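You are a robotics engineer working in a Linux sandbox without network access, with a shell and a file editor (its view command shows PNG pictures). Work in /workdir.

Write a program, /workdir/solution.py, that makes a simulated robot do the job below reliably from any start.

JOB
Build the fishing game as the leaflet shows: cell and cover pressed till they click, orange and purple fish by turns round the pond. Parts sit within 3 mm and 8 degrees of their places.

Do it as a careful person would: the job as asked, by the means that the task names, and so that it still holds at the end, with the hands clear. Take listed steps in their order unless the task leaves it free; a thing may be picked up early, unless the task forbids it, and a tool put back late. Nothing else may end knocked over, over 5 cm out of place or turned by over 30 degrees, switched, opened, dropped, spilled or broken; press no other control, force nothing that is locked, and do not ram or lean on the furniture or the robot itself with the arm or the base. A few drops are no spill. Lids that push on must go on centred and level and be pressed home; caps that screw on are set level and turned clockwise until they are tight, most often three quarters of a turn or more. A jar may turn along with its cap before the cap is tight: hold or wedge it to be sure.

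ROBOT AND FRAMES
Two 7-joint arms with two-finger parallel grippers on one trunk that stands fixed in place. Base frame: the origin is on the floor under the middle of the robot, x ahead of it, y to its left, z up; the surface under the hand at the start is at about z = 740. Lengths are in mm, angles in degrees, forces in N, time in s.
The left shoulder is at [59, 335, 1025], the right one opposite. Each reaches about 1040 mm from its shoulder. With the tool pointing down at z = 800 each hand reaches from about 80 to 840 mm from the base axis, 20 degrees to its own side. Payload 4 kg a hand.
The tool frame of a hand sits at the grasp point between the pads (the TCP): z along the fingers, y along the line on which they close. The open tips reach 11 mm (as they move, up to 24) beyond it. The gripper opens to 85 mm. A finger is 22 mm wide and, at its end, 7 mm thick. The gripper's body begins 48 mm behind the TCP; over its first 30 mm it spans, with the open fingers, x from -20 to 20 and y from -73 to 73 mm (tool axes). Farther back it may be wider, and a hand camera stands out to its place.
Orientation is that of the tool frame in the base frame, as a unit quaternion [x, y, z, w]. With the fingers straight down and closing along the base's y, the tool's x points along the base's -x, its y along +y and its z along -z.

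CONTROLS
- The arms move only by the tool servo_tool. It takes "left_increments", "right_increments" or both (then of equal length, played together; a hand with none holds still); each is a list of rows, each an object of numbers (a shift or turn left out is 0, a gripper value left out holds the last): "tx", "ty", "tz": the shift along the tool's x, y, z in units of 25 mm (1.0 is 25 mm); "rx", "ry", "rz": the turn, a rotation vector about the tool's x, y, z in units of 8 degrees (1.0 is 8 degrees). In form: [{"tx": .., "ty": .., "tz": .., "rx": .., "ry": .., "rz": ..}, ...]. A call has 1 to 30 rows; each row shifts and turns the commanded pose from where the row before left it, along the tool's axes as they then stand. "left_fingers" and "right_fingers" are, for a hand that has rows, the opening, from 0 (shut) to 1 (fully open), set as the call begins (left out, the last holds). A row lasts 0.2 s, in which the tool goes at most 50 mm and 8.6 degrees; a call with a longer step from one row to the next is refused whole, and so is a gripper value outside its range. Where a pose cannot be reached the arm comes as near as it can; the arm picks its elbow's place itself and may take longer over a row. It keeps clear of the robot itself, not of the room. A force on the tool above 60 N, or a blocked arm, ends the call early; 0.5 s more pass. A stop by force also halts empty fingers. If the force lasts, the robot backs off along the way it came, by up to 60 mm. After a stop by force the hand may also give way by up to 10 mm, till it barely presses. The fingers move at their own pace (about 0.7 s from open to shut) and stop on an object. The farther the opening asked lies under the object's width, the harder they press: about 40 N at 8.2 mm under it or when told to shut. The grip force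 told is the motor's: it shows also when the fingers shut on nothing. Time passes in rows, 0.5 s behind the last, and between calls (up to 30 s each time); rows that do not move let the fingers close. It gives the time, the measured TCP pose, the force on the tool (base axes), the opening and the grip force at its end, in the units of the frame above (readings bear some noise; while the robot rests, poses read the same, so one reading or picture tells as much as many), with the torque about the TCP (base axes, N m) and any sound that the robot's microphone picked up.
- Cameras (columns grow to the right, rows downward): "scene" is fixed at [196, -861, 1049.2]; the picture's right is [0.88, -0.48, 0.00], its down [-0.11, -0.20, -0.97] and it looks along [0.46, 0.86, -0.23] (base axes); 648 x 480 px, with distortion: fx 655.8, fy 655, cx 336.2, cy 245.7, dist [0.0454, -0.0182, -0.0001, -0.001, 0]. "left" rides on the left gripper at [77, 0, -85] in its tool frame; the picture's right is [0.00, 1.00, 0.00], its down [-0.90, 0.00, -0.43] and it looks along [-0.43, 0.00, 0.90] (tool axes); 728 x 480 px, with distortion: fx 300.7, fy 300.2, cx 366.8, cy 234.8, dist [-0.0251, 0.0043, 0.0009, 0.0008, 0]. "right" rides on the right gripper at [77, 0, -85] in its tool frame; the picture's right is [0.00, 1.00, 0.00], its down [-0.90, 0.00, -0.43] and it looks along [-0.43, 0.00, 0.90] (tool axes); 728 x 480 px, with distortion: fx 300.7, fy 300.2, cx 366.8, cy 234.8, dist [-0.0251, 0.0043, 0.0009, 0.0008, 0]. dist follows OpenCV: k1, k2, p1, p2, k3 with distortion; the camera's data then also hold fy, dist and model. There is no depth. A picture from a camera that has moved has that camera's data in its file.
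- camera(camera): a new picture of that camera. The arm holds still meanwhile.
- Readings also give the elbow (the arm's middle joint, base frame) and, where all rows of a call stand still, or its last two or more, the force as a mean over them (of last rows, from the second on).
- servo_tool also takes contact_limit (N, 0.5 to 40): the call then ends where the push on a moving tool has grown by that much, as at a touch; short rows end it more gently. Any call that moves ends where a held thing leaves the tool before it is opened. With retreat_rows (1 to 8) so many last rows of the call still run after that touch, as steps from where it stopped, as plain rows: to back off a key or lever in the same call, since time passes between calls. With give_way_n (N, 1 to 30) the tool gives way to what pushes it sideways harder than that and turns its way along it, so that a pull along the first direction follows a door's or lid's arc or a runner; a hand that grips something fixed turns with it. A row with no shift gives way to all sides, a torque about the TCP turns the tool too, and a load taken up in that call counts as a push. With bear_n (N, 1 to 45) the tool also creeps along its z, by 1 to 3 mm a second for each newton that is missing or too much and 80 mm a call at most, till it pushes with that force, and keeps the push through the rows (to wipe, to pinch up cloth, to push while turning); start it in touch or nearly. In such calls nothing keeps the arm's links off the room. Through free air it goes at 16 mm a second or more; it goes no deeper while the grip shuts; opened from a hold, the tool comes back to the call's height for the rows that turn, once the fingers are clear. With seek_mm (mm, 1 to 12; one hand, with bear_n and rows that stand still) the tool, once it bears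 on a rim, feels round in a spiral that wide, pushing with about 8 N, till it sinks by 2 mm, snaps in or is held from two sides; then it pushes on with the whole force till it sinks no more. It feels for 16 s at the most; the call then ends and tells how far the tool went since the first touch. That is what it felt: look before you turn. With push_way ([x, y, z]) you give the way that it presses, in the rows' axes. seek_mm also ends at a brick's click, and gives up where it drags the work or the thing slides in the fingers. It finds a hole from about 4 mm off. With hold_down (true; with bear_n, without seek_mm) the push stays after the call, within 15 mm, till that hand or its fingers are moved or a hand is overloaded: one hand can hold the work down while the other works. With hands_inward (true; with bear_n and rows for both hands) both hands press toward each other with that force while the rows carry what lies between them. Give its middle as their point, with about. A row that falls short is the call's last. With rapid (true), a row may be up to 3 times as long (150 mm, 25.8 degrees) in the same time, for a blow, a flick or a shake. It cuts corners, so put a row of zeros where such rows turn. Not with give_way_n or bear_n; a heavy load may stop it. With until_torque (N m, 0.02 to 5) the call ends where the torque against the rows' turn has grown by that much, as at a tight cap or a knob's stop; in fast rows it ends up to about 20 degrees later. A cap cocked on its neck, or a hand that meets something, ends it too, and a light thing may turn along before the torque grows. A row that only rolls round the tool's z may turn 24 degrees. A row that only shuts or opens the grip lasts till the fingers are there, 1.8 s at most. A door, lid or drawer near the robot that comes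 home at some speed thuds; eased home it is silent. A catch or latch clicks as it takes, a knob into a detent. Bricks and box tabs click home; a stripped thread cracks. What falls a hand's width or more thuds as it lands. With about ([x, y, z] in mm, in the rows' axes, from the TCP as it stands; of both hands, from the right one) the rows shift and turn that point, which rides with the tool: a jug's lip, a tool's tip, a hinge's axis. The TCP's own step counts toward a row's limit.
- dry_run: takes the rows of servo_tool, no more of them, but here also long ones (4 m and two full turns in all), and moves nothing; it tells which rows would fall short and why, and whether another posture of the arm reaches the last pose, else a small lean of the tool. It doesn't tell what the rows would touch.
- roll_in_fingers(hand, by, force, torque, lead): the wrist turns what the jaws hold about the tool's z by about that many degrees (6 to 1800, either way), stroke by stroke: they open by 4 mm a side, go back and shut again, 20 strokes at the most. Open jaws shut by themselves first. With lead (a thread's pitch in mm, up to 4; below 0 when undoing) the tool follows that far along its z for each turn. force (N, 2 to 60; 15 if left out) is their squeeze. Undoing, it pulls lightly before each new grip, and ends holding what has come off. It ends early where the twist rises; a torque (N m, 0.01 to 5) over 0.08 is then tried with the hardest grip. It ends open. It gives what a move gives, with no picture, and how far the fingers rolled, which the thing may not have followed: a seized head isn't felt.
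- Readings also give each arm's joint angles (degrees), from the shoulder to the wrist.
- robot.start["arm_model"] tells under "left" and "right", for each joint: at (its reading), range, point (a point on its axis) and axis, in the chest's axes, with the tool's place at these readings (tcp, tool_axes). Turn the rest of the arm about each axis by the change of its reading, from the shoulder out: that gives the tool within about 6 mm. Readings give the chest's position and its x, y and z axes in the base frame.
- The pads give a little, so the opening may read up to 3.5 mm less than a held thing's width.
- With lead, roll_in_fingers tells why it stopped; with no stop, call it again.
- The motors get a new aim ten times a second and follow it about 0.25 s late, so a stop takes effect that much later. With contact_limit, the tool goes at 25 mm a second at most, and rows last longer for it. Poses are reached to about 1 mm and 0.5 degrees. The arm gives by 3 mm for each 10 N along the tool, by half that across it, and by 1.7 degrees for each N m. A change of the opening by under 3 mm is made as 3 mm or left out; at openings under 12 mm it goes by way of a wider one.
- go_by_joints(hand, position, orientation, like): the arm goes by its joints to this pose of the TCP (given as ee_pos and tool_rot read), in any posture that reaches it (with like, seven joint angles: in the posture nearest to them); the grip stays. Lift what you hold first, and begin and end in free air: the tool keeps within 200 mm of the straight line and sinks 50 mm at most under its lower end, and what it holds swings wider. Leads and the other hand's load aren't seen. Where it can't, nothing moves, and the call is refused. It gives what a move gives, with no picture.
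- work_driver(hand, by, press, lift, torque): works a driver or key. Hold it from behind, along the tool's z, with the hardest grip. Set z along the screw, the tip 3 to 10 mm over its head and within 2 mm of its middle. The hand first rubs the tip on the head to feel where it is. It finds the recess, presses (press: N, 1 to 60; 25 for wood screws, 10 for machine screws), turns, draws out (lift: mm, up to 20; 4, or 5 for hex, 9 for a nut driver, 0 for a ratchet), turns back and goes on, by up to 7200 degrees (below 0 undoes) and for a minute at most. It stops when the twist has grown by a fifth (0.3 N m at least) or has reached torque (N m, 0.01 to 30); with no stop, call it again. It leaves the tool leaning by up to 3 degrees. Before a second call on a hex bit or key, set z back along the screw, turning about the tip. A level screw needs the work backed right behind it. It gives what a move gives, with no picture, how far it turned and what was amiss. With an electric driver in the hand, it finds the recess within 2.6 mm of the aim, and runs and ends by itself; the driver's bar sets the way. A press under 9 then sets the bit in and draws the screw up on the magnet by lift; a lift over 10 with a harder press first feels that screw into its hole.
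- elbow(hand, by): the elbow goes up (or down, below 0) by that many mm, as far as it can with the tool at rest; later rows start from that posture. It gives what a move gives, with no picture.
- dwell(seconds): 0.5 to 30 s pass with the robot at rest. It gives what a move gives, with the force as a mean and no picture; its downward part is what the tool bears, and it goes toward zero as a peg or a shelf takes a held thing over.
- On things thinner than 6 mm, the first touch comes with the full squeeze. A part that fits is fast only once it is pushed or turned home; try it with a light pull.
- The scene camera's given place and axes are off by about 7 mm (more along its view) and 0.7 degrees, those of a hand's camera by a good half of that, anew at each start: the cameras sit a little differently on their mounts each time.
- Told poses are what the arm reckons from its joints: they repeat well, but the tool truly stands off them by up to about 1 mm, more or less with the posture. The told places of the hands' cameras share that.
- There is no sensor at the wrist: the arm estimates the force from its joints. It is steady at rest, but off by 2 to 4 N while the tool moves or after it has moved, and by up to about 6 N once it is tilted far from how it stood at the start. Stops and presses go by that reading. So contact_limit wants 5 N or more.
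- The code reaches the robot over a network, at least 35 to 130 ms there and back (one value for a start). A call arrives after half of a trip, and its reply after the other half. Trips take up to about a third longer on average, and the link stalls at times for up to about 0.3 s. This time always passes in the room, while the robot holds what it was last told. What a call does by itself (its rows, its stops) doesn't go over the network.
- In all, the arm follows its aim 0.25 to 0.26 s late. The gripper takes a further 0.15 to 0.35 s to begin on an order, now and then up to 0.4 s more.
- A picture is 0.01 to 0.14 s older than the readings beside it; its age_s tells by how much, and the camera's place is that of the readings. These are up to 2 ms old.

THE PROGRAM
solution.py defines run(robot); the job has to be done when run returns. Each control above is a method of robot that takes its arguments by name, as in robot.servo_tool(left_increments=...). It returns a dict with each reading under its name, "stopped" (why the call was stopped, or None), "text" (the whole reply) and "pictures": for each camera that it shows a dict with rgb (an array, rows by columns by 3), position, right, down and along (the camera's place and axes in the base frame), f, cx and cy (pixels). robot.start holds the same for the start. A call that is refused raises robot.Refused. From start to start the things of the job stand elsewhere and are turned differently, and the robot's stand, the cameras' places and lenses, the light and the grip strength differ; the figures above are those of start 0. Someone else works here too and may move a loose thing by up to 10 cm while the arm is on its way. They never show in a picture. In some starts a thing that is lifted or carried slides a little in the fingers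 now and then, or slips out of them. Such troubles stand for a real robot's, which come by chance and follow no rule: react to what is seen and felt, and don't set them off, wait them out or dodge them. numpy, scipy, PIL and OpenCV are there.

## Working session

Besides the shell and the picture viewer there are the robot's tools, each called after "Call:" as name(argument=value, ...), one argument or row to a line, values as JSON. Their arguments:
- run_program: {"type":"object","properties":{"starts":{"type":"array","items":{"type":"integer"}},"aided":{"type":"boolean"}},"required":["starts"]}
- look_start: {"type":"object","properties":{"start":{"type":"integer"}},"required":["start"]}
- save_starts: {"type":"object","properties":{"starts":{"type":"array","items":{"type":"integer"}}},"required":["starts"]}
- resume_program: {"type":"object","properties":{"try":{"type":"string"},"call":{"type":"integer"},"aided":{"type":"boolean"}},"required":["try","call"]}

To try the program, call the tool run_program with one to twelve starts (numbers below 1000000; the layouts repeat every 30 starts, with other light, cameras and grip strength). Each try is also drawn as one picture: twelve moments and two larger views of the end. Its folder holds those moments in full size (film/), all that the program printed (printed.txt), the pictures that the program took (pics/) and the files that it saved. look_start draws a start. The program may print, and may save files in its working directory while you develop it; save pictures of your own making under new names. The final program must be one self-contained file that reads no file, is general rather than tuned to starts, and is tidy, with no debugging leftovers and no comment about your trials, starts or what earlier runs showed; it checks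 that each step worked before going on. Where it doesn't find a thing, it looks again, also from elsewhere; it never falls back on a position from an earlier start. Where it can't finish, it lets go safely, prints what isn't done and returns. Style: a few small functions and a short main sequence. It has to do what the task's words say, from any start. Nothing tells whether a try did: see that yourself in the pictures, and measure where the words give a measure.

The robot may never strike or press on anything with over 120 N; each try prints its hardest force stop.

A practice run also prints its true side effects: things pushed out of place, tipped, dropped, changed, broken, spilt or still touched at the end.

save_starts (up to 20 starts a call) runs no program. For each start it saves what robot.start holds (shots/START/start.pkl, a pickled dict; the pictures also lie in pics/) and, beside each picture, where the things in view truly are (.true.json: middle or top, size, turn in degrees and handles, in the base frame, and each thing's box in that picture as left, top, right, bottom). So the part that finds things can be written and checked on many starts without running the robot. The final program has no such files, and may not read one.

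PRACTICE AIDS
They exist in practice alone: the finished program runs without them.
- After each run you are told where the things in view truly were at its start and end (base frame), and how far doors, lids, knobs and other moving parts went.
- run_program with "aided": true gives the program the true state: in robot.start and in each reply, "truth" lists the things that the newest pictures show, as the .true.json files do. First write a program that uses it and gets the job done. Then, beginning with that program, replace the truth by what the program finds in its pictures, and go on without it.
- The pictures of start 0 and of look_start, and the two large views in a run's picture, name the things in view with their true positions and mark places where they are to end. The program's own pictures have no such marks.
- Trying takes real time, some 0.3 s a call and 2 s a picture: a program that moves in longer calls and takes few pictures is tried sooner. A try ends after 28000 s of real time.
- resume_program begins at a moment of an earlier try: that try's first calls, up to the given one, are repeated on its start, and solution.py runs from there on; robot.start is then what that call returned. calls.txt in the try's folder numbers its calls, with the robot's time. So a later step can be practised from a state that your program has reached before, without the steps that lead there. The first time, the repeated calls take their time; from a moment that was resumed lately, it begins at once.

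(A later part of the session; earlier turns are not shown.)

View /tmp/ends.png

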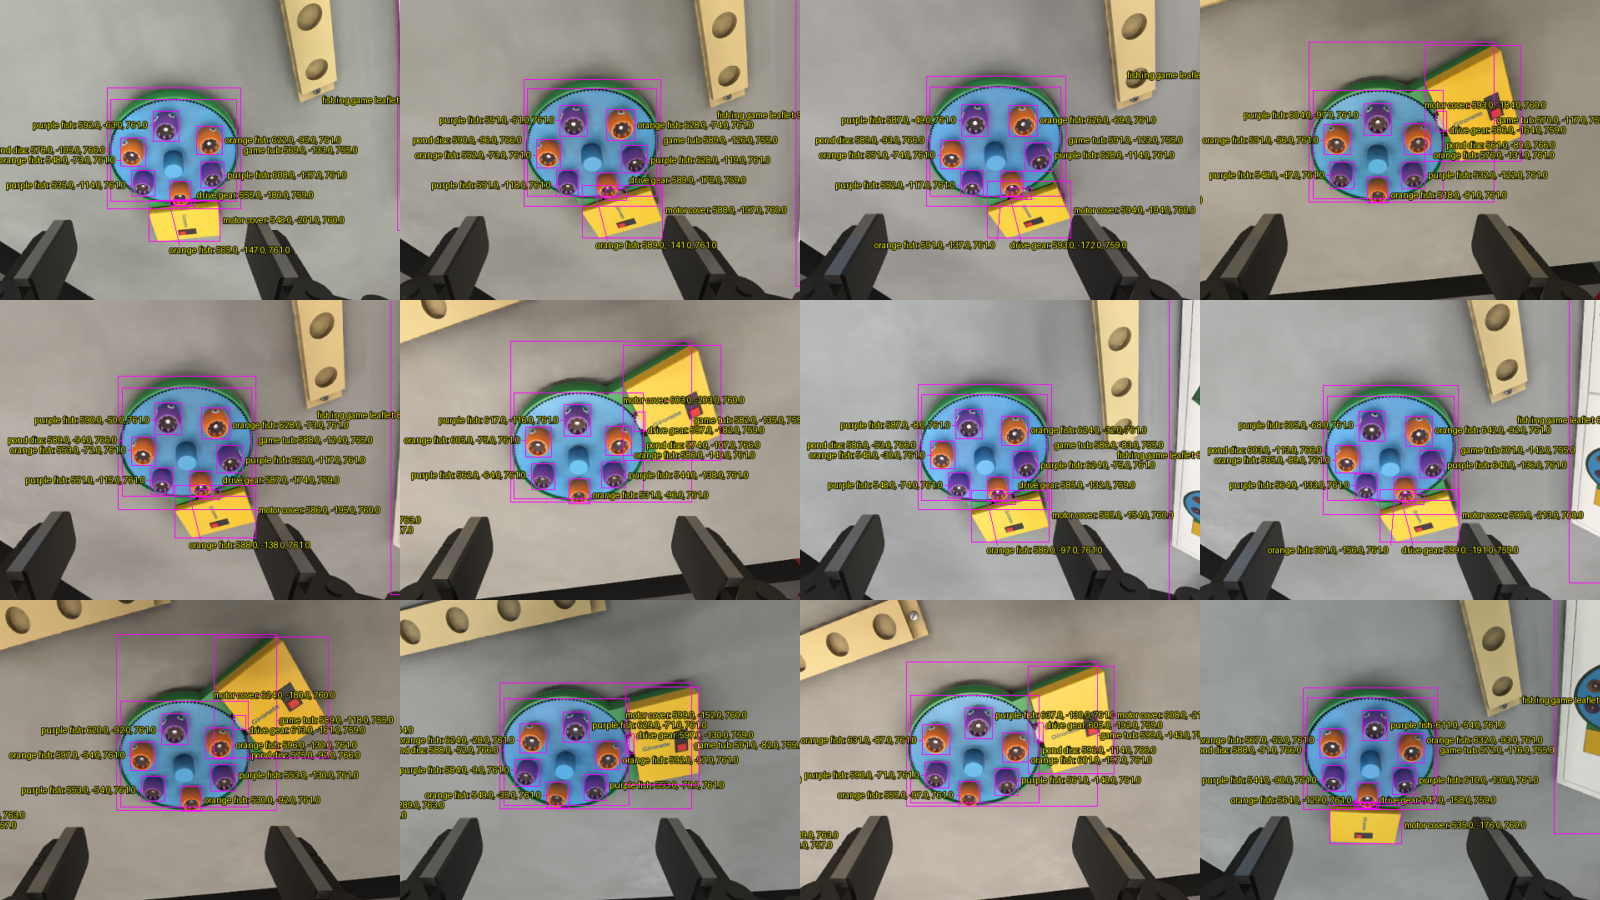

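View /tmp/t1299.png

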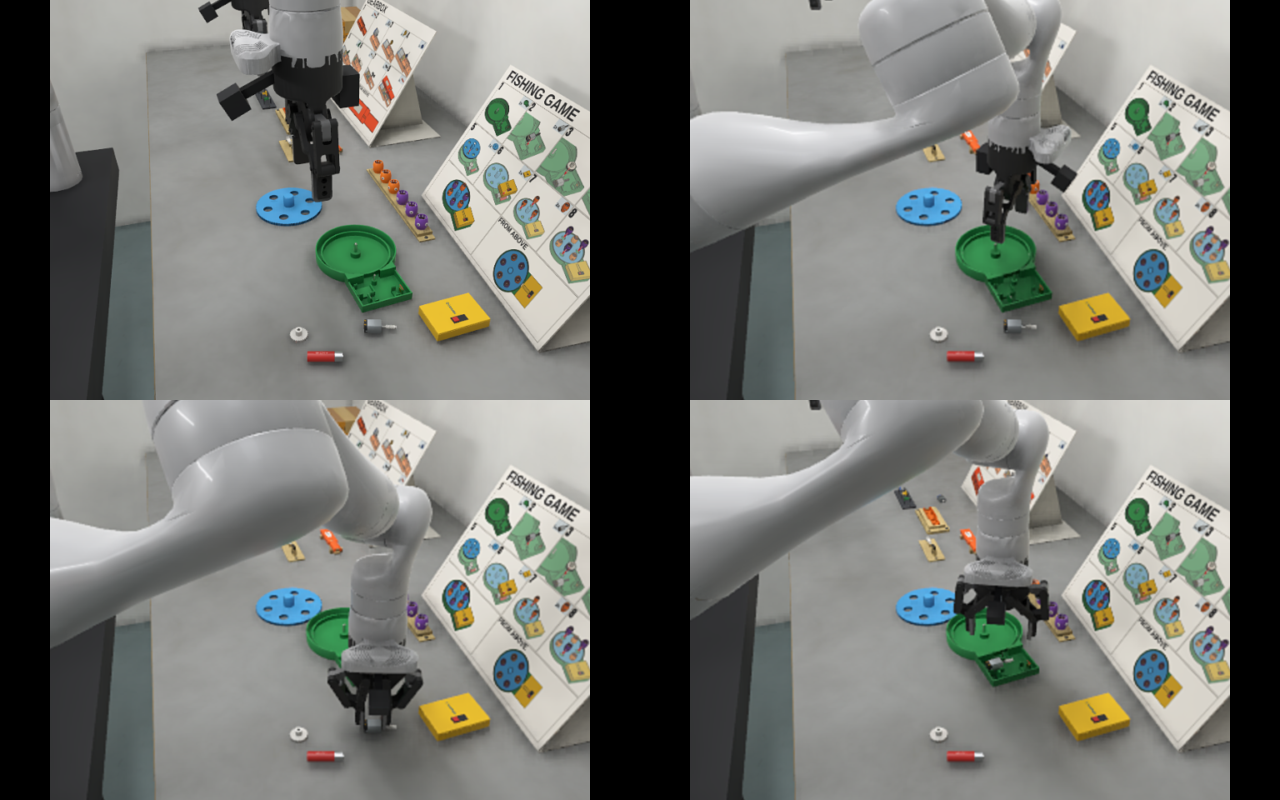

